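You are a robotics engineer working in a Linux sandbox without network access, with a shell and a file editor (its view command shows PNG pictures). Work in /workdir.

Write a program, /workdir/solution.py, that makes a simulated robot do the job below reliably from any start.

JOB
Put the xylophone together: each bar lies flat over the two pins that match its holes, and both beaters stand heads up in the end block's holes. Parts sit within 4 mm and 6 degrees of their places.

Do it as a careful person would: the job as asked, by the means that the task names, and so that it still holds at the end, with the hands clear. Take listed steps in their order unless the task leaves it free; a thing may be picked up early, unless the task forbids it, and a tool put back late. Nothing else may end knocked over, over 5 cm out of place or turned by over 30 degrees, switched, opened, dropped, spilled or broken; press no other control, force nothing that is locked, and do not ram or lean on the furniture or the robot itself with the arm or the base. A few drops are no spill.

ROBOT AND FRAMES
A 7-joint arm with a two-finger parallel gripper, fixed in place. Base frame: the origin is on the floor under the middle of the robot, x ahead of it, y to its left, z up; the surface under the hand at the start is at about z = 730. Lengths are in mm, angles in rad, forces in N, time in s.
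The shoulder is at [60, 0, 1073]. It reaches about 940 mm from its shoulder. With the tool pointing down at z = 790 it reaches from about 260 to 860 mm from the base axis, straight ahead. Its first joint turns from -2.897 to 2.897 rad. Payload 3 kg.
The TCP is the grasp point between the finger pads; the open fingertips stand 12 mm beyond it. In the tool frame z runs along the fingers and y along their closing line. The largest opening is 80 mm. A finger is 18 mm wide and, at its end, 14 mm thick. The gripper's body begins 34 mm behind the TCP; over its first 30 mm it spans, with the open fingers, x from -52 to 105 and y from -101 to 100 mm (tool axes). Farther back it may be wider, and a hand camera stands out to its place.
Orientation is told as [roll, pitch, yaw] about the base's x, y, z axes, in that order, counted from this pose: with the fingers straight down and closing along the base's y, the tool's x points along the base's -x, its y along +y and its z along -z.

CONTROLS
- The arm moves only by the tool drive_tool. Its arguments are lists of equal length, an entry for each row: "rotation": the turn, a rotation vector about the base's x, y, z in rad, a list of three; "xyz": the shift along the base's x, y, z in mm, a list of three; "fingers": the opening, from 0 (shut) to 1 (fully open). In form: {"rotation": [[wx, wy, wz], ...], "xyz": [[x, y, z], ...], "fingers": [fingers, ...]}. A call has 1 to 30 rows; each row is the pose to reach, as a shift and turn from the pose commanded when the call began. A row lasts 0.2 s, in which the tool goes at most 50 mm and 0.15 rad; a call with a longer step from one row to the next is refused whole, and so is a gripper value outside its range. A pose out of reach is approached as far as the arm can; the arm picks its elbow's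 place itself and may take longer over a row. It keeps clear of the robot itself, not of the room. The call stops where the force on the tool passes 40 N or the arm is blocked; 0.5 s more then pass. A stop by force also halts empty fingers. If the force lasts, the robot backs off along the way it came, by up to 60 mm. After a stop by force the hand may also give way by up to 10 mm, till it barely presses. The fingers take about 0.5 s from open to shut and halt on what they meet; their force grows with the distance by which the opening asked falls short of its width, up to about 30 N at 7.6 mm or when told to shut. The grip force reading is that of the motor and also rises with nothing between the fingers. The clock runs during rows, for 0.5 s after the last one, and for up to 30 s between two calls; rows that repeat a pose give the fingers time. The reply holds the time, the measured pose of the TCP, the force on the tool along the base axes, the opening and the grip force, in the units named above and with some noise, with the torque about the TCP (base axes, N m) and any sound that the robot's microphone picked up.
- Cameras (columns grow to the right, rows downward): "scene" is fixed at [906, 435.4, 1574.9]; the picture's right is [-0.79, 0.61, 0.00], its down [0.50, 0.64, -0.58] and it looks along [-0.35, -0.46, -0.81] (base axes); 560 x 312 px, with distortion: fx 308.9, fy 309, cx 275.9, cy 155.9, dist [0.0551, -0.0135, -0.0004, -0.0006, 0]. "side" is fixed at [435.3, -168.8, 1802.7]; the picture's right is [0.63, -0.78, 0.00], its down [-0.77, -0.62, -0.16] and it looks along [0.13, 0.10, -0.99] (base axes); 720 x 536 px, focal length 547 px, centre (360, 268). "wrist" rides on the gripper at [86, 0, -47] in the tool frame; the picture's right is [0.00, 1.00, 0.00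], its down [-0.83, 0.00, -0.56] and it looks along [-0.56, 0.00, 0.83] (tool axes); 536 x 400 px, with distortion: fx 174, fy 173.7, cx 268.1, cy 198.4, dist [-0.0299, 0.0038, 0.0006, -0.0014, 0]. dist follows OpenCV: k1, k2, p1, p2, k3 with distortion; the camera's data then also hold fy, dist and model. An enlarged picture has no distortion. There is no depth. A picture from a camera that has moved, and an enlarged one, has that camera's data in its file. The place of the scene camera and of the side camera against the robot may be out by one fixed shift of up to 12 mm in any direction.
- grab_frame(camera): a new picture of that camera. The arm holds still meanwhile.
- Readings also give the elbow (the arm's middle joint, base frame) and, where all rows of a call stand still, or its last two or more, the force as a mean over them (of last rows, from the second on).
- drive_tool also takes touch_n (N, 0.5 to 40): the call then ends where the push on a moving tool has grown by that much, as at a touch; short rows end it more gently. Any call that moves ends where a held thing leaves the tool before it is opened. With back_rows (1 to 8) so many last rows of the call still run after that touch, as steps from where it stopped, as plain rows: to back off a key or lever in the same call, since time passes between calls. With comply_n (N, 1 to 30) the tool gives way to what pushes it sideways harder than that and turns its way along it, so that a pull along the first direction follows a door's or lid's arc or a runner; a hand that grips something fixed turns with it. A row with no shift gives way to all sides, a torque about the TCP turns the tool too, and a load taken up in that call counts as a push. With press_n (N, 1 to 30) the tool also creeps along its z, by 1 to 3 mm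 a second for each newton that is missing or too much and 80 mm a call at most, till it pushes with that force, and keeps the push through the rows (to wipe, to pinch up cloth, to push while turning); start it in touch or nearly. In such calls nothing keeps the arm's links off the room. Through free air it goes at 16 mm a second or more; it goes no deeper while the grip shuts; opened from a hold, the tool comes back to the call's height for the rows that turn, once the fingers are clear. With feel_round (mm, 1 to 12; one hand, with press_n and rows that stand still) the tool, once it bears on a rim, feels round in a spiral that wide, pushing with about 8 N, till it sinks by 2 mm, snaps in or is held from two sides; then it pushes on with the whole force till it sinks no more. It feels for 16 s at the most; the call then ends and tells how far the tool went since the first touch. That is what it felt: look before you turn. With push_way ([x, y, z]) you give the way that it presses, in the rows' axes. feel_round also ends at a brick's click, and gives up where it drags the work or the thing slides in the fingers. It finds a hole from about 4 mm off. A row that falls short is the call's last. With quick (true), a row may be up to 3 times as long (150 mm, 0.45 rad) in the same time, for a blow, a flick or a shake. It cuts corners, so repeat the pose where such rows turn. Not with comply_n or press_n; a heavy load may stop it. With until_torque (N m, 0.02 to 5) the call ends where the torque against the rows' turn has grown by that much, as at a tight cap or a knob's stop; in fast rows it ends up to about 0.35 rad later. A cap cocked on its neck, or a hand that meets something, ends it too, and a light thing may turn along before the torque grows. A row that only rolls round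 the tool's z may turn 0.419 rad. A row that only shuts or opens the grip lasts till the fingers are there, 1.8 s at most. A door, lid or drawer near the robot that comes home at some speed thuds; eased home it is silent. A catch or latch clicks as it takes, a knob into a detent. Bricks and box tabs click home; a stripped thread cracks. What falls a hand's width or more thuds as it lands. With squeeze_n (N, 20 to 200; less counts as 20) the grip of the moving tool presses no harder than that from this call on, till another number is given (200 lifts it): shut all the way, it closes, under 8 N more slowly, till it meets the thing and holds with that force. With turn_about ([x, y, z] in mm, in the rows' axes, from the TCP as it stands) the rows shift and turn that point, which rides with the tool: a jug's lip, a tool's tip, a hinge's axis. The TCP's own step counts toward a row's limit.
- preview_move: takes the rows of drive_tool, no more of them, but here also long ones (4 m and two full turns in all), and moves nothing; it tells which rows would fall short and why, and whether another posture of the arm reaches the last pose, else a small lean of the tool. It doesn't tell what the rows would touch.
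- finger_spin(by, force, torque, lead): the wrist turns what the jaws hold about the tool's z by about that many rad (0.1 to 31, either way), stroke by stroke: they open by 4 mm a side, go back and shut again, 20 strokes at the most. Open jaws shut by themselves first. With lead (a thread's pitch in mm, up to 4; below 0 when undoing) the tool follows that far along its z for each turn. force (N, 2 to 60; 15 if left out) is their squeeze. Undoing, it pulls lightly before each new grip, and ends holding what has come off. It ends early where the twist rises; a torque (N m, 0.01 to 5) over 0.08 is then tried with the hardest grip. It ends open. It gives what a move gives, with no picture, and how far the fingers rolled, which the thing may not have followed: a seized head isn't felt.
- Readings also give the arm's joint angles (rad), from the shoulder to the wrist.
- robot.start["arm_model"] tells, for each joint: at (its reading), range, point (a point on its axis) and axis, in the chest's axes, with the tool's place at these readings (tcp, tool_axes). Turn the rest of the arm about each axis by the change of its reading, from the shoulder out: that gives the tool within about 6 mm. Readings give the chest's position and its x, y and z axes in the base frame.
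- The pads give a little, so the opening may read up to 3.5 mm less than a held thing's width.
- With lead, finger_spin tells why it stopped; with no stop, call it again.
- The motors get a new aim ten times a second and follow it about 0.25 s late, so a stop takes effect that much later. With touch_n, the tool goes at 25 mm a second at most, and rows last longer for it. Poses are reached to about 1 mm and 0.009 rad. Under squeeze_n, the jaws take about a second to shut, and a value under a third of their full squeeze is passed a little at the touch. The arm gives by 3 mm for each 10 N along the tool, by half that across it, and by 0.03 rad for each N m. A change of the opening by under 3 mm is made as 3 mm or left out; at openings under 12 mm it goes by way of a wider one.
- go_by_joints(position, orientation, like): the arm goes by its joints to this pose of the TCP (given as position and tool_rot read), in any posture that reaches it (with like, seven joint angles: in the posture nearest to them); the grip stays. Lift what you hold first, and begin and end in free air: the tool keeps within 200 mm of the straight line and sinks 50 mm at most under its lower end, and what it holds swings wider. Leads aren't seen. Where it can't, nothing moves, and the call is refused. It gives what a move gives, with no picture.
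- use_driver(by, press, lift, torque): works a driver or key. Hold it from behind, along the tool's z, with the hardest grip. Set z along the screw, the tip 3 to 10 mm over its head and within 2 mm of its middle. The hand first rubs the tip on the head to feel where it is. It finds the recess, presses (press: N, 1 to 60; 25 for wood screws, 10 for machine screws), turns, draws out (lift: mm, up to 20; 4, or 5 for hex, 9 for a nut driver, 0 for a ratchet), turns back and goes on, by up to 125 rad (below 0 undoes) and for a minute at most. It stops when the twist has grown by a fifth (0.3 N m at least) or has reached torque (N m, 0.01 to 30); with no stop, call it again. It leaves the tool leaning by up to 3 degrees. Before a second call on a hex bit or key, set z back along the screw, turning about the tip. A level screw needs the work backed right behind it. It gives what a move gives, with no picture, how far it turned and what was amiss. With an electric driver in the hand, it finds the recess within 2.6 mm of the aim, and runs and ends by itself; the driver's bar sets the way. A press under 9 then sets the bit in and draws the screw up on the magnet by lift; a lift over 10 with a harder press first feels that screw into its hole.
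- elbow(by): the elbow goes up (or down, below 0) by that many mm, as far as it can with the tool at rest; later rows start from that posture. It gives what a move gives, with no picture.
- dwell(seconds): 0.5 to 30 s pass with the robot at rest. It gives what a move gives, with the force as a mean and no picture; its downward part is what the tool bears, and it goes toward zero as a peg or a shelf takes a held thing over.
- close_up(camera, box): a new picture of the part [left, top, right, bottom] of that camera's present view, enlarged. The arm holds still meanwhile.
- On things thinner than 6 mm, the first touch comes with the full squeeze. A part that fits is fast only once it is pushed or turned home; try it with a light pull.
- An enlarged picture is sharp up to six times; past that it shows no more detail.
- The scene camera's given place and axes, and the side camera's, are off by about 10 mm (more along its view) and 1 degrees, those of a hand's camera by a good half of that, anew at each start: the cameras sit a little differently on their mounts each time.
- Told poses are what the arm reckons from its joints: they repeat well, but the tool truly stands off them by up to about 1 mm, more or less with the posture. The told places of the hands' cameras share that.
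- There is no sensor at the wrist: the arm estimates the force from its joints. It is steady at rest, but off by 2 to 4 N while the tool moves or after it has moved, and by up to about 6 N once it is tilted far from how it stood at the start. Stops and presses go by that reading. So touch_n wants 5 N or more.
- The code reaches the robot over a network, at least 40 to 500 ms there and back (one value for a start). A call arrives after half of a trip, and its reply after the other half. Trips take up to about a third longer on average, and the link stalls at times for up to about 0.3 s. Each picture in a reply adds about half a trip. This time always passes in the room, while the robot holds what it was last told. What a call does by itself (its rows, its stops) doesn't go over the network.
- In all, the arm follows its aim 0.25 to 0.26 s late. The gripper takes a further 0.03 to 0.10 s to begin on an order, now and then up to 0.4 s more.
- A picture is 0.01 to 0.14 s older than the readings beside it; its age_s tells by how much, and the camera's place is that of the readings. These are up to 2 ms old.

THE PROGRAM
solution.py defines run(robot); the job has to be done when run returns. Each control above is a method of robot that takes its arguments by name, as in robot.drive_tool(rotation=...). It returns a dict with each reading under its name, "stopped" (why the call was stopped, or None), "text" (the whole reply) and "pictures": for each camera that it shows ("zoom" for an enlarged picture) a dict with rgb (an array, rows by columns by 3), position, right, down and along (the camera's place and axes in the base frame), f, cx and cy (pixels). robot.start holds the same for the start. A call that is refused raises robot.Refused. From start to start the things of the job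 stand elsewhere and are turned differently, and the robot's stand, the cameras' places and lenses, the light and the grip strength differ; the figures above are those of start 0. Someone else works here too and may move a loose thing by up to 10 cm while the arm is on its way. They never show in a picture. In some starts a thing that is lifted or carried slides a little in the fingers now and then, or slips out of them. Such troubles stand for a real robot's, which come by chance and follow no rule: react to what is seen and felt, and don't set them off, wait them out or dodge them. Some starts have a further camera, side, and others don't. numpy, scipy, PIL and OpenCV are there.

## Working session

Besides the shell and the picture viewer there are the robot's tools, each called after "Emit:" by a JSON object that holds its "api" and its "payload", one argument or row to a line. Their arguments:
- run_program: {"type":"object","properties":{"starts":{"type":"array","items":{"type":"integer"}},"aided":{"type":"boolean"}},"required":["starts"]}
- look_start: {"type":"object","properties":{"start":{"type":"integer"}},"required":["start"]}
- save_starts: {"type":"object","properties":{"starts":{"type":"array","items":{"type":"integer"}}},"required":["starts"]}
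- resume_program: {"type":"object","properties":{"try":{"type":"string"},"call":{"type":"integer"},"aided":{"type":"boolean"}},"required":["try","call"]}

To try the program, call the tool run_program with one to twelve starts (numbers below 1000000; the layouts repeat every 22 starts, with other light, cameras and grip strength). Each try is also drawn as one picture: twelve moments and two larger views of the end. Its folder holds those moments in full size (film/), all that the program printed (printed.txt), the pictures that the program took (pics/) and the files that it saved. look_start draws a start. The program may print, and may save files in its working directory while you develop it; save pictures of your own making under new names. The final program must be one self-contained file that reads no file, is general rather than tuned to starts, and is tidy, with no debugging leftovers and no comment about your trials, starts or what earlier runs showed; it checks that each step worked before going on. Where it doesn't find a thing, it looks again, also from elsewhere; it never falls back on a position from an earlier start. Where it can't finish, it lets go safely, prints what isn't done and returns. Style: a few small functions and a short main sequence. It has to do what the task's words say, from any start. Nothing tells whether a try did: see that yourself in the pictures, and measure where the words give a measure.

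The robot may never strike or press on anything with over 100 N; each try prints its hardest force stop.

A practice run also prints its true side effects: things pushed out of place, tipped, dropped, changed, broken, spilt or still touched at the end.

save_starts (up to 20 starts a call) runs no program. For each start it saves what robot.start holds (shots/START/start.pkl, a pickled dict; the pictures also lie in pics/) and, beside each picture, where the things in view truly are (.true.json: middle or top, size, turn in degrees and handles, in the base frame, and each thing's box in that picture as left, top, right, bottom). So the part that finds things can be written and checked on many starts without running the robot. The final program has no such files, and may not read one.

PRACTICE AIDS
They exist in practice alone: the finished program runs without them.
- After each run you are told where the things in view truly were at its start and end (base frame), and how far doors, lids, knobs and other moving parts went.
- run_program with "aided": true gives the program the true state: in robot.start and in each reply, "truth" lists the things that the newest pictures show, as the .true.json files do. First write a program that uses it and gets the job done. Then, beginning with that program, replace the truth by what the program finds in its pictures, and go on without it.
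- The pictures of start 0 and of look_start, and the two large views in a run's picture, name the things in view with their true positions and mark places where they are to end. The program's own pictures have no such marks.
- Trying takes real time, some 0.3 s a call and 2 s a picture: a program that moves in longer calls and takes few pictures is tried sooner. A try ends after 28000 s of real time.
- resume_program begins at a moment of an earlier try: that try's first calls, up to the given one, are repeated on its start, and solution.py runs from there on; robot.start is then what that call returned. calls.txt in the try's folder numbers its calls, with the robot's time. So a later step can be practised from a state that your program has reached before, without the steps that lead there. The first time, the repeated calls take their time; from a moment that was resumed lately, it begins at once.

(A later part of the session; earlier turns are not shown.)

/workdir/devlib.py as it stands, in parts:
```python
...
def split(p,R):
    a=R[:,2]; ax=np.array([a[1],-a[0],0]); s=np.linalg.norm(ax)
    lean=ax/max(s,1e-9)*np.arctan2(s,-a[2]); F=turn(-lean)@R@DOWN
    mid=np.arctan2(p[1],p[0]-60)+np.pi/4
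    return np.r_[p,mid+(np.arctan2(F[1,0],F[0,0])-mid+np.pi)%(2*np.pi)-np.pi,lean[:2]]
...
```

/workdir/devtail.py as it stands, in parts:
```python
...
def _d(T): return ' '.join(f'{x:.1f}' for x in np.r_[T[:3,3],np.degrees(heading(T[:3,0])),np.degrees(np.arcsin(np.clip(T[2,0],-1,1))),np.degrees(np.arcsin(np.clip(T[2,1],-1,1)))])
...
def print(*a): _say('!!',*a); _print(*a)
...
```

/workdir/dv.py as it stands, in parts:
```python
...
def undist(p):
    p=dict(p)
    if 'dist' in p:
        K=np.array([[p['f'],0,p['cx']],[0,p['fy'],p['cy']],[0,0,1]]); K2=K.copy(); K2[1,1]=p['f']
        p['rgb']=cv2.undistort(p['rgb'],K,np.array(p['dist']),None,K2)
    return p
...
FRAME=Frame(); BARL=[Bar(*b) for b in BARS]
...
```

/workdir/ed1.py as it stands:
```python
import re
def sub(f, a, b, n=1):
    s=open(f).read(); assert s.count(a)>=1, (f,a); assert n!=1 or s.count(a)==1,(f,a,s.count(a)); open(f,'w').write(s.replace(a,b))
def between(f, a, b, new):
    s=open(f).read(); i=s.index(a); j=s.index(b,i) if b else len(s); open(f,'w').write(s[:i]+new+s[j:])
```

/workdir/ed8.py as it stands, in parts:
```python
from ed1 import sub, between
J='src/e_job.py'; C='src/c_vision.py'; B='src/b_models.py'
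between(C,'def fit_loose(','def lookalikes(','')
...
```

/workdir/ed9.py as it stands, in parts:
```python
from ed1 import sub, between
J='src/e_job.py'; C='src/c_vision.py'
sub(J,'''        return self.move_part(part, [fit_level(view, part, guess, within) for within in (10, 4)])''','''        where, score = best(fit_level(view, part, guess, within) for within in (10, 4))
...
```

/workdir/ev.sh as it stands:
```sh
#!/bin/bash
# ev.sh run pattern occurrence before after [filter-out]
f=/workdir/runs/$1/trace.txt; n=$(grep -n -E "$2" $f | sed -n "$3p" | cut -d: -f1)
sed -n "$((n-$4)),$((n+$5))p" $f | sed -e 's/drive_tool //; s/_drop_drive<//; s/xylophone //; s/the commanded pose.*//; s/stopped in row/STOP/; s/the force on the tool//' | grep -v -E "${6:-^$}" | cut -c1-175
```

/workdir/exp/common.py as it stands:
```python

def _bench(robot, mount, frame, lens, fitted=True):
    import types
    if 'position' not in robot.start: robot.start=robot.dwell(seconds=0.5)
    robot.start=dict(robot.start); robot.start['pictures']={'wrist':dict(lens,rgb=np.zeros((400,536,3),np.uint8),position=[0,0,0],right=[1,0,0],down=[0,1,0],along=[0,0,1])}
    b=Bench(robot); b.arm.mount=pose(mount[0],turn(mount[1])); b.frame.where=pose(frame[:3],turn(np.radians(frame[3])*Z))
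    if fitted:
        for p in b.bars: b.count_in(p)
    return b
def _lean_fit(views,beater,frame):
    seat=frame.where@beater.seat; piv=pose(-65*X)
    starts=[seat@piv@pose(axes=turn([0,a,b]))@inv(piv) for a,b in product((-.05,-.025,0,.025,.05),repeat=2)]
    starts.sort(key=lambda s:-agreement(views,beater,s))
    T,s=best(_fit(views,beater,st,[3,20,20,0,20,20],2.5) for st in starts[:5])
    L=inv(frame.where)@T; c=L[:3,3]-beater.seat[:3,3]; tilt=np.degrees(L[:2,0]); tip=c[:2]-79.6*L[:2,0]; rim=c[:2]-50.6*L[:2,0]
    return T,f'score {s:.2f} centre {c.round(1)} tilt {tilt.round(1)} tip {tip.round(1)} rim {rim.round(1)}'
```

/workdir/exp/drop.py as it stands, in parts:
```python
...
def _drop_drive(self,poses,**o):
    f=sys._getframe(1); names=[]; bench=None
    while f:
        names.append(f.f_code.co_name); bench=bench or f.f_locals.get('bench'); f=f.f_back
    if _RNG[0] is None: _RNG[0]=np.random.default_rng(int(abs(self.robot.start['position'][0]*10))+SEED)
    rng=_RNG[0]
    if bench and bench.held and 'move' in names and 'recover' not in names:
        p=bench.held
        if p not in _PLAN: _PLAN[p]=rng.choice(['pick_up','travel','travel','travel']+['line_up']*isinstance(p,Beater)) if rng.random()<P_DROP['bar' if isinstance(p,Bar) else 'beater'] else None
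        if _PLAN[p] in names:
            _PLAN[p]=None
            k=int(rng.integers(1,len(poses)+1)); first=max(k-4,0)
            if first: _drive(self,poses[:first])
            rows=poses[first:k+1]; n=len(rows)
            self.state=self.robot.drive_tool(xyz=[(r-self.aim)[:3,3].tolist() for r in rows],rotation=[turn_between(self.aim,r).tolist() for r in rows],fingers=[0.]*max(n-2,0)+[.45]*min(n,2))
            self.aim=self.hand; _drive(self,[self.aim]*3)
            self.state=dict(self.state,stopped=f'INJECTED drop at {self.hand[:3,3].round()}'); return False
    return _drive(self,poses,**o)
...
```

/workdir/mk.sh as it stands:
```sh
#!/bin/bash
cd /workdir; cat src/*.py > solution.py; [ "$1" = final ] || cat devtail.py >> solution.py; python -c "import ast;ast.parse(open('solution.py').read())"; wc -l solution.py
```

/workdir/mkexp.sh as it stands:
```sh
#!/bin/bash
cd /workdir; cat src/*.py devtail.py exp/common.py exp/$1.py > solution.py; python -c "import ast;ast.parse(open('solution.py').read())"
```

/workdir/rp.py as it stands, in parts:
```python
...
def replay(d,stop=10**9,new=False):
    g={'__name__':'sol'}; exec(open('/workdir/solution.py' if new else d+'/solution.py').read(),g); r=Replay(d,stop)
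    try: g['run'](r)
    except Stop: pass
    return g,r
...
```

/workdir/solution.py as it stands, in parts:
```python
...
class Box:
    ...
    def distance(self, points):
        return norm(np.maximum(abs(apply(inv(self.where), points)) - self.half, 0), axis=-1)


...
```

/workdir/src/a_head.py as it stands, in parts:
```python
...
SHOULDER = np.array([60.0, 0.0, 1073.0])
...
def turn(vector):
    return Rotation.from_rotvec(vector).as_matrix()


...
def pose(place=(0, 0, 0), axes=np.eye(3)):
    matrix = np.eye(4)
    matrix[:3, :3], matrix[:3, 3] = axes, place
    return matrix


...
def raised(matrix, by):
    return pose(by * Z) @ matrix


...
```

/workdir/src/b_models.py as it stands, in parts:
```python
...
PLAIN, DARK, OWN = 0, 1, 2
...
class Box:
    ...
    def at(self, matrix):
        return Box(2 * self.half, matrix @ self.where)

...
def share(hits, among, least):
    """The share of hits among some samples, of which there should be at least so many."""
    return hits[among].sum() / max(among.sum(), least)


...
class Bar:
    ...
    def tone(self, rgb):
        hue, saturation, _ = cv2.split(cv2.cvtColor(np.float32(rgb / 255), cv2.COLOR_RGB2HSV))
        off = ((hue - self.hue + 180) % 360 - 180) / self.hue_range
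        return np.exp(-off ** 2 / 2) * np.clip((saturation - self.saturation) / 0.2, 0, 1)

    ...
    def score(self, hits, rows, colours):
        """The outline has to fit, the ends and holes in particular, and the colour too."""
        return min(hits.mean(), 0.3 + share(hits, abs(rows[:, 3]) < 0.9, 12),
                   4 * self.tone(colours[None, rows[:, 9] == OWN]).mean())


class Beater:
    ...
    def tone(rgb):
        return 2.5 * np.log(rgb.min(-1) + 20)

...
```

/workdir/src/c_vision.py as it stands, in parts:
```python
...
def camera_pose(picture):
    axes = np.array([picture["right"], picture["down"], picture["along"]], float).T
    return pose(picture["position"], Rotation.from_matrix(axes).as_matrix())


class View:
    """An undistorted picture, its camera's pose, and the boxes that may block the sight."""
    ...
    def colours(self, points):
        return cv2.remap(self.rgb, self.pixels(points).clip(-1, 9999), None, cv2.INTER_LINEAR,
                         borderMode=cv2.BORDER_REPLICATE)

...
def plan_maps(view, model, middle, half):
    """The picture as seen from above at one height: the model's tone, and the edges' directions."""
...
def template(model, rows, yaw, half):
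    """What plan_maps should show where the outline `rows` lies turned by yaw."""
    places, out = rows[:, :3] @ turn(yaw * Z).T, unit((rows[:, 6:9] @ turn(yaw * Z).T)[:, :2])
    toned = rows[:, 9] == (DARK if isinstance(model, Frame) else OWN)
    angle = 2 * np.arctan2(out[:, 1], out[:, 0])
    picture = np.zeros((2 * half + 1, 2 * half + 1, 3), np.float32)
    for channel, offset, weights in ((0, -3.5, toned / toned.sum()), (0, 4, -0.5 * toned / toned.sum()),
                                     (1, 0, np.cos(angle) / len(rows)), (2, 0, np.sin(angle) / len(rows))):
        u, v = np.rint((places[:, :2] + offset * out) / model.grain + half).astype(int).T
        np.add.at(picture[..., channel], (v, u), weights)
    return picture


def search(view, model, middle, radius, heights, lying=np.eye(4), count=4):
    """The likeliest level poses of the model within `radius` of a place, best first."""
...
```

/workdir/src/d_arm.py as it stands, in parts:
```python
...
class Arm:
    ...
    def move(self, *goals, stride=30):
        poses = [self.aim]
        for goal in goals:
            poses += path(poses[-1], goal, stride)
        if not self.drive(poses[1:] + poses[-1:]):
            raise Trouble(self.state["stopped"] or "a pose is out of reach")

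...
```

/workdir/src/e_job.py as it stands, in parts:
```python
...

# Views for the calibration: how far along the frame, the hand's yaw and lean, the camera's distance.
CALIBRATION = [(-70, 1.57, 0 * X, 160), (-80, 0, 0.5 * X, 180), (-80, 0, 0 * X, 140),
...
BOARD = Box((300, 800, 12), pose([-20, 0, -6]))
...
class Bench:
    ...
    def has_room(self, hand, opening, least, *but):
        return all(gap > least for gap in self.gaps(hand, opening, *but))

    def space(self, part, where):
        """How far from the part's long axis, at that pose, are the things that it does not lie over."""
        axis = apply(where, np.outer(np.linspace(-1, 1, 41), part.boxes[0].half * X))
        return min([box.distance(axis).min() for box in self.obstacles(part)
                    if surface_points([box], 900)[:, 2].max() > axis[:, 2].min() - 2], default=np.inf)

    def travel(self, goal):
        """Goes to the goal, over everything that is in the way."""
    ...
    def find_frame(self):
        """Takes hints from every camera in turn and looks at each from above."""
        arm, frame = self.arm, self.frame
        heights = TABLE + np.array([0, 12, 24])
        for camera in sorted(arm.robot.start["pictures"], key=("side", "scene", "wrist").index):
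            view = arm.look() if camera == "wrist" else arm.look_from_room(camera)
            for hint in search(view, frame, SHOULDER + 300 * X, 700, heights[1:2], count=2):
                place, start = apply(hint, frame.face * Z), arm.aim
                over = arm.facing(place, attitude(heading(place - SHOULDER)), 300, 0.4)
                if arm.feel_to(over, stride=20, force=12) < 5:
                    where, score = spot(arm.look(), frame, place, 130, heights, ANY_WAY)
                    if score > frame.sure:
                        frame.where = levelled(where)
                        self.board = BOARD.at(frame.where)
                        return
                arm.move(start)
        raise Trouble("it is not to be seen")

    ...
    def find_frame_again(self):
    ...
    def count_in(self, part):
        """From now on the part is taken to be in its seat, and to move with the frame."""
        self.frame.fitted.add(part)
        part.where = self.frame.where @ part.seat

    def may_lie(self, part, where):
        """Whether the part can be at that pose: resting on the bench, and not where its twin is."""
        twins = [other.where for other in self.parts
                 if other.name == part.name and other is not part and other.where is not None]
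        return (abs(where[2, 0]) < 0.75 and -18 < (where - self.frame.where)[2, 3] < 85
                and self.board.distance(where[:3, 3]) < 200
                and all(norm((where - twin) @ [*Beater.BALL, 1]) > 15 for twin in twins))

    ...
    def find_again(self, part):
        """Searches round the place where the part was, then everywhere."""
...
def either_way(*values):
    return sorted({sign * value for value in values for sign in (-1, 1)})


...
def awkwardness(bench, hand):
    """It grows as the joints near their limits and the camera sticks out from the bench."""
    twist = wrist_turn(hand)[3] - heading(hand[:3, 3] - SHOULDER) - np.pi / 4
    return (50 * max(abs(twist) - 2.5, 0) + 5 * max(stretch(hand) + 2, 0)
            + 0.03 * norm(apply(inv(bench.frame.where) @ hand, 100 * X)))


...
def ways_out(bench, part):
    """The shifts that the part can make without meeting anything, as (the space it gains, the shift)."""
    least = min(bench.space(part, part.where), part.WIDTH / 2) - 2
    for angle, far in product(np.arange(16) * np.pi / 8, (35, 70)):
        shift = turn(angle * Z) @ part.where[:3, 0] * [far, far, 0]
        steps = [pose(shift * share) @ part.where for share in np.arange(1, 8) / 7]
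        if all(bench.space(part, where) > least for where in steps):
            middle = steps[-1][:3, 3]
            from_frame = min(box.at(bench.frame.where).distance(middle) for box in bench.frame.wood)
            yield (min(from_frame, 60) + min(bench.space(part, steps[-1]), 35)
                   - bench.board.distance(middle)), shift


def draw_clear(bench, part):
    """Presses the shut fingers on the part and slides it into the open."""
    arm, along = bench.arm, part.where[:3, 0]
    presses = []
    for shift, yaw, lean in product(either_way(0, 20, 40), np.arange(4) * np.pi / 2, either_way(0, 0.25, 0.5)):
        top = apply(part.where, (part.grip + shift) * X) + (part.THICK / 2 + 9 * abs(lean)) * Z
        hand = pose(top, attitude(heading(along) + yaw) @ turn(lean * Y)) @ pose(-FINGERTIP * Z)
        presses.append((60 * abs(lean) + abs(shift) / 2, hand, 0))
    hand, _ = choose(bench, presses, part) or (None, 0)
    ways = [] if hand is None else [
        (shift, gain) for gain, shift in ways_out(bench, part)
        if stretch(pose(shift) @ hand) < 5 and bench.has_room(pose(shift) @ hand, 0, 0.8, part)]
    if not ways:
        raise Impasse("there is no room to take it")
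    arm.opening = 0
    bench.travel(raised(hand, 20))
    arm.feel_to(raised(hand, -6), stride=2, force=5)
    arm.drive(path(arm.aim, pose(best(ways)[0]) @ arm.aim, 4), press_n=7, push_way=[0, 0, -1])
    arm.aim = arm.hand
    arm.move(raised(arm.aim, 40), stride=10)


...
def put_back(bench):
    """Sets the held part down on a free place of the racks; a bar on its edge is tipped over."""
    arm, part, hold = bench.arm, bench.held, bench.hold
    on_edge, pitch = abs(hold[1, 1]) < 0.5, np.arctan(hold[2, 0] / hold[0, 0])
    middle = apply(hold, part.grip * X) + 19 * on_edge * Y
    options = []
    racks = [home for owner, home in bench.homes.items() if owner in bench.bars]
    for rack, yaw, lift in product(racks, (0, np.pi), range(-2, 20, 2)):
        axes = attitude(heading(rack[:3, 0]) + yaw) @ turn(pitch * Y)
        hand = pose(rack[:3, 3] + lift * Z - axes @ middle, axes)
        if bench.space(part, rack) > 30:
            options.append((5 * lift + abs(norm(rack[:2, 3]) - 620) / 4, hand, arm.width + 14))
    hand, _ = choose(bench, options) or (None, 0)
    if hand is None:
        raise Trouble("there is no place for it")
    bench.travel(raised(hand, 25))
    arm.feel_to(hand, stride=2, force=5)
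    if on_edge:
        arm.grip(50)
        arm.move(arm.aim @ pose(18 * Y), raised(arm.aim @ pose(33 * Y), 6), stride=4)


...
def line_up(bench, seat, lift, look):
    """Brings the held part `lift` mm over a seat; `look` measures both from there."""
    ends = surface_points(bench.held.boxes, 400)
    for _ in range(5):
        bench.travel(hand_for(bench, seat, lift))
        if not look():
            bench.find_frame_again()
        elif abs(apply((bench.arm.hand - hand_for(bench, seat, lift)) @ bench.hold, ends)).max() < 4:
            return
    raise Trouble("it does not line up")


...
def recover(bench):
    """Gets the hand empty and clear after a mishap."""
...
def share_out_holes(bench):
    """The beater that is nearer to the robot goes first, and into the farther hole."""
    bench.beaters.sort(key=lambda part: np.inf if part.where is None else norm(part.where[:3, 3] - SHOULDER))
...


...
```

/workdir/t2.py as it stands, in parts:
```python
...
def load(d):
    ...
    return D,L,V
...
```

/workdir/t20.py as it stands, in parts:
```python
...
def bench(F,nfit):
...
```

```bash
cd /workdir && cat > ed10.py <<'E'
from ed1 import sub, between
J='src/e_job.py'
sub(J,'''        arm.move(arm.aim @ pose(18 * Y), raised(arm.aim @ pose(33 * Y), 6), stride=4)''','''        top = raised(arm.aim, 21 - hold[2, 3])
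        arm.move(top, top @ pose(17 * Y), raised(top @ pose(40 * Y), 2), stride=3)''')
sub(J,'''"""Sets the held part down on a free place of the racks; a bar on its edge is tipped over."""''','''"""Sets the held part down on a free rack; a bar on its edge is tipped over by its top."""''')
E
python ed10.py; cat exp/untwist.py; for r in 027_start21 027_start6 027_start4; do grep -E 'MOUNT|FRAME' runs/$r/trace.txt | cut -c1-90; grep -B2 -E 'held askew' runs/$r/trace.txt | grep -A2 -E 'HOLD.* -?90.0$' | grep -v '^--' | sed -e 's/drive_tool //; s/_drop_drive<//; s/ q \[.*\]//' | paste - - - | cut -c1-170 | head -12; done
```

```text
def _run(robot):
    b=_bench(robot,([92.35,-3.63,-46.21],[-0.46865,-0.48128,1.52298]),[677,-80.8,740.9,-0.1],dict(f=174,cx=268,cy=198),fitted=False)
    b.board=BOARD.at(b.frame.where); b.arm.opening=b.arm.width
    print(b.arm.state['joint angles'],b.arm.state['position'])
    b.face(apply(b.frame.where,40*Z),0,250); print(b.arm.state['joint angles'],b.arm.state['position'])
    print([l for n,k,r in _LOG if n=='go_by_joints' for l in r['text'].split('\n')])
    print(fit([b.arm.look()],b.frame,b.frame.where,ANY_WAY,4)[0][:3,3])
    MOUNT [72.27, -1.03, -30.74] [-0.47401, -0.46825, 1.51928]
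    FRAME 626.6 -179.9 741.8 0.0 0.0 0.0 [0.86, 0.89, 0.94, 0.92, 0.94, 0.82, 0.76]
    HOLD 0.0 0.0 15.5 180.0 -0.0 90.0	83 move<pick_up 6 t 225.3 [622.8, -277.4, 860.8] [0.5, -0.5, 0.2] w 12.1  	!! pink bar: it is held askew
    HOLD 0.0 0.0 15.5 180.0 0.0 90.0	106 move<pick_up 6 t 296.6 [621.8, 116.3, 827.6] [0.3, -0.6, -0.4] w 12.1  	!! pink bar: it is held askew
    HOLD 0.0 0.0 15.5 180.0 0.0 90.0	129 move<pick_up 6 t 365.0 [621.9, 115.2, 827.9] [0.5, 0.2, -0.4] w 12.1  	!! pink bar: it is held askew
    HOLD 0.0 0.0 15.5 180.0 0.0 90.0	152 move<pick_up 6 t 433.7 [622.0, 116.3, 827.5] [-0.6, 0.2, -0.5] w 12.1  	!! pink bar: it is held askew
    HOLD -0.0 0.0 15.5 180.0 -0.0 90.0	175 move<pick_up 6 t 501.3 [621.1, 115.3, 827.0] [-1.7, 0.0, -1.1] w 12.1  	!! pink bar: it is held askew
    HOLD -0.0 0.0 15.5 180.0 -0.0 90.0	231 move<pick_up 6 t 650.0 [625.1, -210.9, 860.7] [-1.2, -0.7, 0.6] w 12.1  	!! blue bar: it is held askew
    HOLD 0.0 0.0 15.5 180.0 0.0 90.0	254 move<pick_up 6 t 722.1 [495.0, 114.9, 827.4] [-1.7, 0.1, 0.0] w 12.1  	!! blue bar: it is held askew
    HOLD 0.0 0.0 15.5 180.0 -0.0 90.0	277 move<pick_up 6 t 792.3 [494.1, 115.3, 828.2] [-2.6, 1.2, -0.2] w 12.1  	!! blue bar: it is held askew
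    HOLD -0.0 0.0 15.5 180.0 0.0 90.0	545 move<pick_up 6 t 1553.9 [625.0, 115.2, 827.8] [-2.7, -1.6, -0.2] w 12.1  	!! pink bar: it is held askew
    HOLD 0.0 0.0 15.5 180.0 0.0 90.0	568 move<pick_up 6 t 1622.0 [624.3, 115.2, 827.3] [-2.7, -0.7, -0.8] w 12.1  	!! pink bar: it is held askew
    HOLD 0.0 0.0 15.5 180.0 -0.0 90.0	591 move<pick_up 6 t 1691.2 [622.4, 115.6, 827.8] [-2.6, -0.5, 0.8] w 12.1  	!! pink bar: it is held askew
    MOUNT [88.43, -0.55, -43.64] [-0.46752, -0.46431, 1.52078]
    FRAME 535.1 492.4 741.4 45.1 0.0 0.0 [0.81, 0.8, 0.9, 0.92, 0.95, 0.9, 0.81, 0.84]
    HOLD 0.0 0.0 15.5 180.0 -0.0 90.0	129 move<pick_up 6 t 330.3 [528.3, 494.9, 860.1] [-0.6, -0.2, -1.3] w 12.3  	!! green bar: it is held askew
    HOLD 0.0 0.0 15.5 180.0 -0.0 90.0	152 move<pick_up 6 t 401.4 [230.8, 604.8, 827.4] [-0.5, -0.1, -1.0] w 12.3  	!! green bar: it is held askew
    HOLD 0.0 0.0 15.5 180.0 0.0 90.0	175 move<pick_up 6 t 469.6 [231.6, 606.1, 827.0] [-0.1, -0.6, -0.8] w 12.3  	!! green bar: it is held askew
    MOUNT [91.91, -1.46, -55.58] [-0.47941, -0.45035, 1.52143]
    FRAME 677.1 -80.6 741.1 -0.0 0.0 0.0 [0.81, 0.8, 0.86, 0.91, 0.9, 0.9, 0.75, 0.82]
    HOLD 0.0 0.0 15.5 180.0 0.0 90.0	100 move<pick_up 6 t 279.3 [650.8, 216.0, 827.3] [-0.3, -0.3, -0.8] w 12.2  	!! pink bar: it is held askew
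    HOLD -0.0 0.0 16.8 180.0 -0.0 -90.0	312 move<pick_up 6 t 832.4 [683.3, -136.9, 866.9] [-1.7, 1.8, -1.0] w 12.2  	!! teal bar: it is held askew
    HOLD 0.0 0.0 15.5 180.0 0.0 90.0	391 move<pick_up 6 t 1049.8 [679.3, -7.6, 860.8] [-2.0, 1.8, -2.0] w 12.2  	!! yellow bar: it is held askew
```

```bash
cd /workdir && cat > exp/topple.py <<'E'

def _run(robot):
    if 'position' not in robot.start: robot.start=robot.dwell(seconds=0.5)
    six=robot.start['position'][1]>0
    b=_bench(robot,([88.43,-0.55,-43.64],[-0.46752,-0.46431,1.52078]) if six else ([72.27,-1.03,-30.74],[-0.47401,-0.46825,1.51928]),[535.1,492.4,741.4,45.1] if six else [626.6,-179.9,741.8,0],dict(f=174,cx=268,cy=198),fitted=False)
    b.board=BOARD.at(b.frame.where); b.arm.opening=0
    spots=dict(blue=(-145,295),red=(-80,295),pink=(-15,295),yellow=(50,295),green=(-145,-295),purple=(-80,-295),orange=(-15,-295),teal=(50,-295))
    for p in b.bars: p.where=b.homes[p]=b.frame.where@pose([*spots[p.name[:-4]],13.6],turn(np.pi/2*Z))
    if six: b.count_in(b.bars[0]); b.count_in(b.bars[2])
    p=b.held=b.bars[4 if six else 0]; b.hold=pose([0,0,15.5],turn(np.pi*Z)@turn(np.pi/2*X)); b.taken=[p]
    share_out_holes(b); b.strays.add(p)
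    recover(b); b.find_again(p); print(_d(p.where))
E
./mkexp.sh topple
```

```text
(no output)
```

Emit:
{"api": "resume_program", "payload": {
  "try": "027_start21",
  "call": 83,
  "aided": true
}}

```text
start 21: the program ran to its end; ended at 280 s after 18 calls; force stops 0; side effects: none; picture: runs/028_start21/film.png
truly, at the start (base frame, mm): red xylophone bar middle [547.0, 115.0, 755.0], turned -90.0 degrees; orange xylophone bar middle [612.0, -475.0, 755.0], turned -90.0 degrees; yellow xylophone bar middle [677.0, 115.0, 755.0], turned -90.0 degrees; green xylophone bar middle [482.0, -475.0, 755.0], turned -90.0 degrees; teal xylophone bar middle [677.0, -475.0, 755.0], turned -90.0 degrees; blue xylophone bar middle [482.0, 115.0, 755.0], turned -90.0 degrees; purple xylophone bar middle [547.0, -475.0, 755.0], turned -90.0 degrees; pink xylophone bar middle [612.0, 115.0, 755.0], turned -90.0 degrees; xylophone beater middle [743.0, 105.0, 762.0], turned 0.0 degrees; xylophone beater middle [743.0, -465.0, 762.0], turned 180.0 degrees; xylophone frame middle [627.0, -180.0, 774.0], turned -90.0 degrees; plywood board middle [607.0, -180.0, 746.0], turned -90.0 degrees
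truly, at the end (base frame, mm): red xylophone bar middle [547.0, 115.0, 755.0], turned -90.0 degrees; orange xylophone bar middle [612.0, -475.0, 755.0], turned -90.0 degrees; yellow xylophone bar middle [677.0, 115.0, 755.0], turned -90.0 degrees; green xylophone bar middle [482.0, -475.0, 755.0], turned -90.0 degrees; teal xylophone bar middle [677.0, -475.0, 755.0], turned -90.0 degrees; blue xylophone bar middle [482.0, 115.0, 755.0], turned -90.0 degrees; purple xylophone bar middle [547.0, -475.0, 755.0], turned -90.0 degrees; pink xylophone bar middle [610.0, 116.0, 755.0], turned -90.0 degrees; xylophone beater middle [743.0, 105.0, 762.0], turned 0.0 degrees; xylophone beater middle [743.0, -465.0, 762.0], turned 180.0 degrees; xylophone frame middle [627.0, -180.0, 774.0], turned -90.0 degrees; plywood board middle [607.0, -180.0, 746.0], turned -90.0 degrees
609.7 116.5 756.1 90.1 0.4 -1.9
```

Emit:
{"api": "resume_program", "payload": {
  "try": "027_start6",
  "call": 129,
  "aided": true
}}

```text
start 6: the program ran to its end; ended at 382 s after 18 calls; force stops 0; side effects: none; picture: runs/029_start6/film.png
truly, at the start (base frame, mm): red xylophone bar middle [270.0, 645.0, 755.0], turned -45.0 degrees; orange xylophone bar middle [733.0, 274.0, 755.0], turned -45.0 degrees; yellow xylophone bar middle [362.0, 737.0, 755.0], turned -45.0 degrees; green xylophone bar middle [641.0, 182.0, 755.0], turned -45.0 degrees; teal xylophone bar middle [779.0, 320.0, 755.0], turned -45.0 degrees; blue xylophone bar middle [224.0, 599.0, 755.0], turned -45.0 degrees; purple xylophone bar middle [687.0, 228.0, 755.0], turned -45.0 degrees; pink xylophone bar middle [316.0, 691.0, 755.0], turned -45.0 degrees; xylophone beater middle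 [416.0, 776.0, 762.0], turned 45.0 degrees; xylophone beater middle [818.0, 373.0, 762.0], turned -135.0 degrees
truly, at the end (base frame, mm): red xylophone bar middle [270.0, 645.0, 755.0], turned -45.0 degrees; orange xylophone bar middle [733.0, 274.0, 755.0], turned -45.0 degrees; yellow xylophone bar middle [362.0, 737.0, 755.0], turned -45.0 degrees; green xylophone bar middle [224.0, 597.0, 755.0], turned -45.0 degrees; teal xylophone bar middle [779.0, 320.0, 755.0], turned -45.0 degrees; blue xylophone bar middle [569.0, 459.0, 788.0], turned -135.0 degrees; purple xylophone bar middle [687.0, 228.0, 755.0], turned -45.0 degrees; pink xylophone bar middle [621.0, 407.0, 788.0], turned -135.0 degrees; xylophone beater middle [416.0, 776.0, 762.0], turned 45.0 degrees; xylophone beater middle [818.0, 373.0, 762.0], turned -135.0 degrees; plywood board middle [521.0, 479.0, 746.0], turned -45.0 degrees; xylophone frame middle [535.0, 493.0, 774.0], turned -45.0 degrees
223.5 597.1 755.1 135.2 -0.1 -0.9
```

```bash
cd /workdir && ./ev.sh 027_start21 'red bar: it is held askew' 1 12 12 'xxx' | sed 's/ q \[.*\]//'; grep -n 'TRUE red x' runs/027_start21/trace.txt | head -3; grep -h -B3 'beater: it is held askew' runs/027_start{1,4,21}/trace.txt | grep HOLD; grep -c go_by runs/027_*/trace.txt; grep -c draw_clear runs/027_*/trace.txt
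```

```text
       TRUE yellow bar [627.0, -117.0, 788.0] -180.0 0
    see_in_seat yellow bar 0.98 [627.0 -116.7 789.6 0.2 0.2 0.0] moved [-0.9 -0.0 1.3 0.0 0.2 0.0] 
475 move<travel 18 t 1333.4 [545.9, 115.2, 829.4] [-2.2, 0.1, 0.7] w 32.2  
476 look confirm<hover_over<pick_up 208
    confirm red bar 0.99 [546.4 114.6 756.4 90.0 -0.0 0.4] moved [-0.0 0.0 0.0 -0.0 -0.0 0.4] 
    CONF red bar True 0.99 546.5 114.6 756.4 90.0 0.0 0.0
477 move<pick_up 3 t 1336.6 [542.3, 115.3, 787.6] [-2.1, 0.0, 0.8] w 32.2  
    GRASP 0.0 0.0 7.8 -180.0 0.0 -6.9 lean [0.12, -0.0, -0.99] open 32
478 feel_to<take_hold 7 t 1338.8 [546.1, 114.4, 764.2] [-2.1, 1.4, -0.1] w 32.2  
479 grip<take_hold 3 t 1340.4 [546.0, 114.5, 764.7] [-2.2, 1.3, 1.1] w 24.5  
    HOLD 0.0 0.0 7.8 180.0 0.0 -6.9
480 move<pick_up 6 t 1342.4 [545.8, 114.5, 814.0] [-2.0, 0.8, -1.0] w 24.5  
!! red bar: it is held askew
481 grip<recover 3 t 1343.8 [546.0, 114.5, 814.0] [-2.1, 0.5, -0.8] w 24.5  
482 recover<fit_part 4 t 1345.3 [545.7, 115.0, 849.1] [-2.5, 0.7, -0.6] w 24.5  
483 move<travel 20 t 1350.6 [503.0, -285.2, 838.3] [-2.1, 1.1, -1.3] w 24.5  
484 move<travel 12 t 1353.8 [482.5, -474.7, 787.3] [-2.6, -0.6, -0.6] w 24.5  
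485 feel_to<put_back 14 t 1357.3 [482.2, -474.4, 765.1] [-1.0, 1.0, -0.1] w 24.2 STOP 14:  changed by as much as was asked; the command
486 grip<recover 3 t 1358.9 [482.2, -474.5, 765.1] [-1.2, 0.9, 0.1] w 38.4  
487 back_off<recover 5 t 1360.7 [481.9, -474.3, 815.2] [-1.9, 0.0, -0.3] w 38.4  
488 dwell wait<recover<fit_part 0 t 1363.5 [481.8, -474.5, 814.9] [-1.9, 0.1, 0.0] w 38.4  
489 move<travel 17 t 1367.7 [437.6, -473.7, 1002.2] [-2.7, 0.1, 0.1] w 38.4  
490 look survey<find_again<fit_part 244
       TRUE red bar [482.0, -475.0, 755.0] 90.0 0
491 move<travel 7 t 1377.7 [480.6, -474.0, 900.2] [-2.7, 1.2, -0.2] w 38.4  
2:       TRUE red xylophone bar [547.0, 115.0, 755.0] -90.0 0
694:       TRUE red xylophone bar [482.0, -475.0, 755.0] 90.0 0
720:       TRUE red xylophone bar [507.0, -398.0, 753.0] 105.0 3
    HOLD -42.4 0.0 9.0 0.0 -0.0 0.0
    HOLD 14.4 0.0 9.0 -180.0 0.0 0.0
    HOLD 14.4 0.0 9.0 -180.0 0.0 0.0
runs/027_start1/trace.txt:1
runs/027_start21/trace.txt:1
runs/027_start4/trace.txt:0
runs/027_start6/trace.txt:0
runs/027_start1/trace.txt:0
runs/027_start21/trace.txt:0
runs/027_start4/trace.txt:0
runs/027_start6/trace.txt:0
```

Emit:
{"api": "save_starts", "payload": {
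  "starts": [1000,1001,1002,1003,1004,1005,1006,1007,1008,1009,1010,1011,1012,1013,1014,1015,1016,1017,1018,1019]
}}

```text
shots/1000: start.pkl, pics/000_scene.true.json, pics/000_wrist.true.json, pics/000_side.true.json
shots/1001: start.pkl, pics/000_scene.true.json, pics/000_wrist.true.json, pics/000_side.true.json
shots/1002: start.pkl, pics/000_scene.true.json, pics/000_wrist.true.json, pics/000_side.true.json
shots/1003: start.pkl, pics/000_scene.true.json, pics/000_wrist.true.json, pics/000_side.true.json
shots/1004: start.pkl, pics/000_scene.true.json, pics/000_wrist.true.json, pics/000_side.true.json
shots/1005: start.pkl, pics/000_scene.true.json, pics/000_wrist.true.json, pics/000_side.true.json
shots/1006: start.pkl, pics/000_scene.true.json, pics/000_wrist.true.json, pics/000_side.true.json
shots/1007: start.pkl, pics/000_scene.true.json, pics/000_wrist.true.json, pics/000_side.true.json
shots/1008: start.pkl, pics/000_scene.true.json, pics/000_wrist.true.json, pics/000_side.true.json
shots/1009: start.pkl, pics/000_scene.true.json, pics/000_wrist.true.json, pics/000_side.true.json
shots/1010: start.pkl, pics/000_scene.true.json, pics/000_wrist.true.json, pics/000_side.true.json
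shots/1011: start.pkl, pics/000_scene.true.json, pics/000_wrist.true.json, pics/000_side.true.json
shots/1012: start.pkl, pics/000_scene.true.json, pics/000_wrist.true.json, pics/000_side.true.json
shots/1013: start.pkl, pics/000_scene.true.json, pics/000_wrist.true.json, pics/000_side.true.json
shots/1014: start.pkl, pics/000_scene.true.json, pics/000_wrist.true.json, pics/000_side.true.json
shots/1015: start.pkl, pics/000_scene.true.json, pics/000_wrist.true.json, pics/000_side.true.json
shots/1016: start.pkl, pics/000_scene.true.json, pics/000_wrist.true.json, pics/000_side.true.json
shots/1017: start.pkl, pics/000_scene.true.json, pics/000_wrist.true.json, pics/000_side.true.json
shots/1018: start.pkl, pics/000_scene.true.json, pics/000_wrist.true.json, pics/000_side.true.json
shots/1019: start.pkl, pics/000_scene.true.json, pics/000_wrist.true.json, pics/000_side.true.json
```

Emit:
{"api": "save_starts", "payload": {
  "starts": [2020,2021,2022,2023,2024,2025,2026,2027,2028,2029,2030,2031,2032,2033,2034,2035,2036,2037,2038,2039]
}}

```text
shots/2020: start.pkl, pics/000_scene.true.json, pics/000_wrist.true.json, pics/000_side.true.json
shots/2021: start.pkl, pics/000_scene.true.json, pics/000_wrist.true.json, pics/000_side.true.json
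shots/2022: start.pkl, pics/000_scene.true.json, pics/000_wrist.true.json, pics/000_side.true.json
shots/2023: start.pkl, pics/000_scene.true.json, pics/000_wrist.true.json, pics/000_side.true.json
shots/2024: start.pkl, pics/000_scene.true.json, pics/000_wrist.true.json, pics/000_side.true.json
shots/2025: start.pkl, pics/000_scene.true.json, pics/000_wrist.true.json, pics/000_side.true.json
shots/2026: start.pkl, pics/000_scene.true.json, pics/000_wrist.true.json, pics/000_side.true.json
shots/2027: start.pkl, pics/000_scene.true.json, pics/000_wrist.true.json, pics/000_side.true.json
shots/2028: start.pkl, pics/000_scene.true.json, pics/000_wrist.true.json, pics/000_side.true.json
shots/2029: start.pkl, pics/000_scene.true.json, pics/000_wrist.true.json, pics/000_side.true.json
shots/2030: start.pkl, pics/000_scene.true.json, pics/000_wrist.true.json, pics/000_side.true.json
shots/2031: start.pkl, pics/000_scene.true.json, pics/000_wrist.true.json, pics/000_side.true.json
shots/2032: start.pkl, pics/000_scene.true.json, pics/000_wrist.true.json, pics/000_side.true.json
shots/2033: start.pkl, pics/000_scene.true.json, pics/000_wrist.true.json, pics/000_side.true.json
shots/2034: start.pkl, pics/000_scene.true.json, pics/000_wrist.true.json, pics/000_side.true.json
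shots/2035: start.pkl, pics/000_scene.true.json, pics/000_wrist.true.json, pics/000_side.true.json
shots/2036: start.pkl, pics/000_scene.true.json, pics/000_wrist.true.json, pics/000_side.true.json
shots/2037: start.pkl, pics/000_scene.true.json, pics/000_wrist.true.json, pics/000_side.true.json
shots/2038: start.pkl, pics/000_scene.true.json, pics/000_wrist.true.json, pics/000_side.true.json
shots/2039: start.pkl, pics/000_scene.true.json, pics/000_wrist.true.json, pics/000_side.true.json
```

```bash
cd /workdir && cat > ed11.py <<'E'
from ed1 import sub, between
J='src/e_job.py'; B='src/b_models.py'
sub(B,'''4 * self.tone(colours[None, rows[:, 9] == OWN]).mean())''','''4 * share(self.tone(colours[None])[0], rows[:, 9] == OWN, 1))''')
sub(J,'''        bench.find_frame_again()
        for part in bench.parts:
            bench.done.discard(part)
''','''        bench.done.clear()
        bench.find_frame_again()
        for part in bench.parts:
''')
E
python ed11.py; ls shots | tr '\n' ' '; ls shots/1000 shots/1000/pics; for d in runs/02[2367]_*; do echo -n "$(basename $d):$(head -1 $d/trace.txt | awk '{print $NF}') "; done
```

```text
0 1 10 1000 1001 1002 1003 1004 1005 1006 1007 1008 1009 1010 1011 1012 1013 1014 1015 1016 1017 1018 1019 11 12 13 14 15 16 17 18 19 2 20 2020 2021 2022 2023 2024 2025 2026 2027 2028 2029 2030 2031 2032 2033 2034 2035 2036 2037 2038 2039 21 3 4 5 6 7 8 9 shots/1000:
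pics
start.pkl

shots/1000/pics:
000_scene.json
000_scene.png
000_scene.true.json
000_side.json
000_side.png
000_side.true.json
000_wrist.json
000_wrist.png
000_wrist.true.json
022_start10:693 022_start11:525 022_start12:522 022_start6:677 023_start14:530 023_start16:594 023_start21:521 023_start7:540 026_start119:520 026_start37:481 026_start39:506 026_start40:736 026_start41:525 026_start42:615 026_start50:490 026_start73:578 027_start1:511 027_start21:521 027_start4:522 027_start6:677 
```

```bash
cd /workdir && cat > t29.py <<'E'
from dv import *
from multiprocessing import Pool
def one(d):
    st=pickle.load(open(d+'/start.pkl','rb')); T=None
    for f in glob.glob(d+'/pics/*.true.json'):
        j=json.load(open(f)); j=j if isinstance(j,list) else j.get('things') or j.get('truth') or list(j.values())[0]
        for t in j:
            if t['name']=='xylophone frame': T=np.array(t['centre'][:2])
            if t['name']=='red xylophone bar': red=t
    if T is None:
        a=np.radians(red['yaw']+90); T=np.array(red['centre'][:2])-(turn(a*Z)@[-80,295,0])[:2]
    out={}
    for c,p in st['pictures'].items():
        v=View(undist(p),camera_pose(p)); h=search(v,FRAME,SHOULDER+300*X,700,[742.],count=2)
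        out[c]=[int(norm(x[:2,3]-T)) for x in h]
    return d[6:],out
if __name__=='__main__':
    with Pool(2) as P: R=P.map(one,sorted(glob.glob('shots/*')))
    for c in ('side','scene','wrist'):
        have=[(d,o[c]) for d,o in R if c in o]
        print(c,len(have),'first ok',sum(x[0]<100 for d,x in have),'max',max(x[0] for d,x in have if x[0]<100),'bad:',[(d,x) for d,x in have if x[0]>=100][:14])
E
time OMP_NUM_THREADS=1 python t29.py
```

```text
side 62 first ok 62 max 35 bad: []
scene 62 first ok 62 max 80 bad: []
wrist 62 first ok 60 max 63 bad: [('2034', [638, 288]), ('2035', [194, 594])]
real	4m29.242s
user	8m39.862s
sys	0m1.517s
```

```bash
cd /workdir && cat > ed12.py <<'E'
from ed1 import sub, between
J='src/e_job.py'
sub(J,'''        for camera in sorted(arm.robot.start["pictures"], key=("side", "scene", "wrist").index):
''','''        for camera in [name for name in CAMERAS if name in arm.robot.start["pictures"]]:
''')
sub(J,'''# Views for the calibration:''','''CAMERAS = "side", "scene", "wrist"
# Views for the calibration:''')
E
python ed12.py; ./mk.sh final; awk 'length>104 {print FILENAME":"FNR": "length": "$0}' src/*.py; python - <<'E'
import ast,re,collections
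s=open('/workdir/solution.py').read(); t=ast.parse(s)
words=collections.Counter(re.findall(r'[A-Za-z_]\w*',re.sub(r'#.*|""".*?"""','',s,flags=0)))
defs=set()
for n in ast.walk(t):
    if isinstance(n,(ast.FunctionDef,ast.ClassDef)): defs.add(n.name)
    if isinstance(n,ast.Name) and isinstance(n.ctx,ast.Store): defs.add(n.id)
    if isinstance(n,ast.Attribute) and isinstance(n.ctx,ast.Store): defs.add(n.attr)
    if isinstance(n,ast.alias): defs.add(n.asname or n.name)
print('once:',[d for d in defs if words[d]<2])
for f in ast.walk(t):
    if isinstance(f,ast.FunctionDef):
        st={n.id for n in ast.walk(f) if isinstance(n,ast.Name) and isinstance(n.ctx,ast.Store)}|{a.arg for a in f.args.args}
        ld={n.id for n in ast.walk(f) if isinstance(n,ast.Name) and isinstance(n.ctx,ast.Load)}
        u=st-ld-{'_','self'}
        if u: print(f.name,u)
print(sorted(((f.end_lineno-f.lineno+1,f.name) for f in ast.walk(t) if isinstance(f,ast.FunctionDef)),reverse=True)[:8])
E
```

```text
1410 solution.py
src/c_vision.py:150: 107:                                      (1, 0, np.cos(angle) / len(rows)), (2, 0, np.sin(angle) / len(rows))):
src/c_vision.py:161: 106:     maps = [plan_maps(view, model, np.array([*middle[:2], z + model.face]), half + room) for z in heights]
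src/c_vision.py:174: 107:         if all(norm((guess - other)[:2, 3]) > 15 or guess[:3, 0] @ other[:3, 0] < 0.9 for other in chosen):
src/e_job.py:40: 106:         """The distances from the hand to the table, to the limits of the workplace, and to each thing."""
src/e_job.py:82: 107:         lift = next((lift for lift in range(0, 150, 10) if self.has_room(raised(goal, lift), 80, 20)), 150)
src/e_job.py:185: 106:             if self.may_lie(part, where) and all(norm((where - other)[:3, 3]) > 8 for other, _ in chosen):
src/e_job.py:328: 106:     for _, hand, opening in sorted(options, key=lambda option: option[0] + awkwardness(bench, option[1])):
src/e_job.py:349: 105:     """The shifts that the part can make without meeting anything, as (the space it gains, the shift)."""
src/e_job.py:365: 111:     for shift, yaw, lean in product(either_way(0, 20, 40), np.arange(4) * np.pi / 2, either_way(0, 0.25, 0.5)):
src/e_job.py:654: 109:     bench.beaters.sort(key=lambda part: np.inf if part.where is None else norm(part.where[:3, 3] - SHOULDER))
once: ['run']
score {'rows', 'colours'}
outline {'eye'}
section {'axes'}
score {'colours'}
[(28, 'solve_mount'), (28, 'match'), (25, 'stand_beater'), (23, 'seat_bar'), (23, 'search'), (21, 'put_back'), (21, 'fit'), (20, 'take_hold')]
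```

```bash
cd /workdir && cat > ed13.py <<'E'
from ed1 import sub, between
J='src/e_job.py'; C='src/c_vision.py'
between(C,'    for channel, offset, weights in ((0, -3.5','        u, v = np.rint','''    marks = [(0, -3.5, toned / toned.sum()), (0, 4, -0.5 * toned / toned.sum()),
             (1, 0, np.cos(angle) / len(rows)), (2, 0, np.sin(angle) / len(rows))]
    for channel, offset, weights in marks:
''')
sub(C,'''    maps = [plan_maps(view, model, np.array([*middle[:2], z + model.face]), half + room) for z in heights]''','''    maps = [plan_maps(view, model, np.r_[middle[:2], z + model.face], half + room) for z in heights]''')
sub(C,'''        if all(norm((guess - other)[:2, 3]) > 15 or guess[:3, 0] @ other[:3, 0] < 0.9 for other in chosen):''','''        if all(norm((guess - other)[:2, 3]) > 15 or guess[:3, 0] @ other[:3, 0] < 0.9
               for other in chosen):''')
sub(J,'''"""The distances from the hand to the table, to the limits of the workplace, and to each thing."""''','''"""The hand's distances to the table, to the workplace's limits, and to each thing."""''')
sub(J,'''        lift = next((lift for lift in range(0, 150, 10) if self.has_room(raised(goal, lift), 80, 20)), 150)
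        self.travel(raised(goal, lift))''','''        lifts = (lift for lift in range(0, 150, 10) if self.has_room(raised(goal, lift), 80, 20))
        self.travel(raised(goal, next(lifts, 150)))''')
sub(J,'''            if self.may_lie(part, where) and all(norm((where - other)[:3, 3]) > 8 for other, _ in chosen):''','''            new = all(norm((where - other)[:3, 3]) > 8 for other, _ in chosen)
            if new and self.may_lie(part, where):''')
sub(J,'''    for _, hand, opening in sorted(options, key=lambda option: option[0] + awkwardness(bench, option[1])):''','''    options.sort(key=lambda option: option[0] + awkwardness(bench, option[1]))
    for _, hand, opening in options:''')
sub(J,'''"""The shifts that the part can make without meeting anything, as (the space it gains, the shift)."""''','''"""The shifts that the part can make freely, as (the space it gains, the shift)."""''')
sub(J,'''    presses = []
    for shift, yaw, lean in product(either_way(0, 20, 40), np.arange(4) * np.pi / 2, either_way(0, 0.25, 0.5)):''','''    presses, yaws = [], np.arange(4) * np.pi / 2
    for shift, yaw, lean in product(either_way(0, 20, 40), yaws, either_way(0, 0.25, 0.5)):''')
sub(J,'''    bench.beaters.sort(key=lambda part: np.inf if part.where is None else norm(part.where[:3, 3] - SHOULDER))''','''    bench.beaters.sort(
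        key=lambda part: np.inf if part.where is None else norm(part.where[:3, 3] - SHOULDER))''')
sub(J,'''            yield (min(from_frame, 60) + min(bench.space(part, steps[-1]), 35)
                   - bench.board.distance(middle)), shift

def draw_clear''','''            yield (min(from_frame, 60) + min(bench.space(part, steps[-1]), 35)
                   - bench.board.distance(middle)), shift


def draw_clear''') if 'shift\n\ndef draw_clear' in open(J).read() else None
E
python ed13.py; ./mk.sh final; python - <<'E'
s=open('/workdir/solution.py').read().split('\n')
for i,l in enumerate(s):
    if (l.startswith('def ') or l.startswith('class ') or l.startswith('@') or l.startswith('# ---')) and not (s[i-1]=='' and s[i-2]=='') and not s[i-1].startswith('@'): print(i+1,repr(s[i-2][:30]),repr(s[i-1][:30]),l[:60])
    if l!=l.rstrip(): print('trail',i+1)
E
cat > exp/noside.py <<'E'

_run0=_run
def _run(robot):
    robot.start=dict(robot.start); robot.start['pictures']={k:v for k,v in robot.start['pictures'].items() if k!='side'}
    _run0(robot)
E
./mkexp.sh noside; cp -r src bak/src_030
```

```text
1415 solution.py
36 '# ----------------------------' '' def turn(vector):
183 '# At first it lies on its `sup' '' class Frame:
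574 '# ----------------------------' '' def attitude(yaw, lean=(0, 0, 0)):
1008 '# ----------------------------' '' def either_way(*values):
1180 '# ----------------------------' '' def hand_for(bench, seat, lift=0.0):
1320 '# ----------------------------' '' def recover(bench):
```

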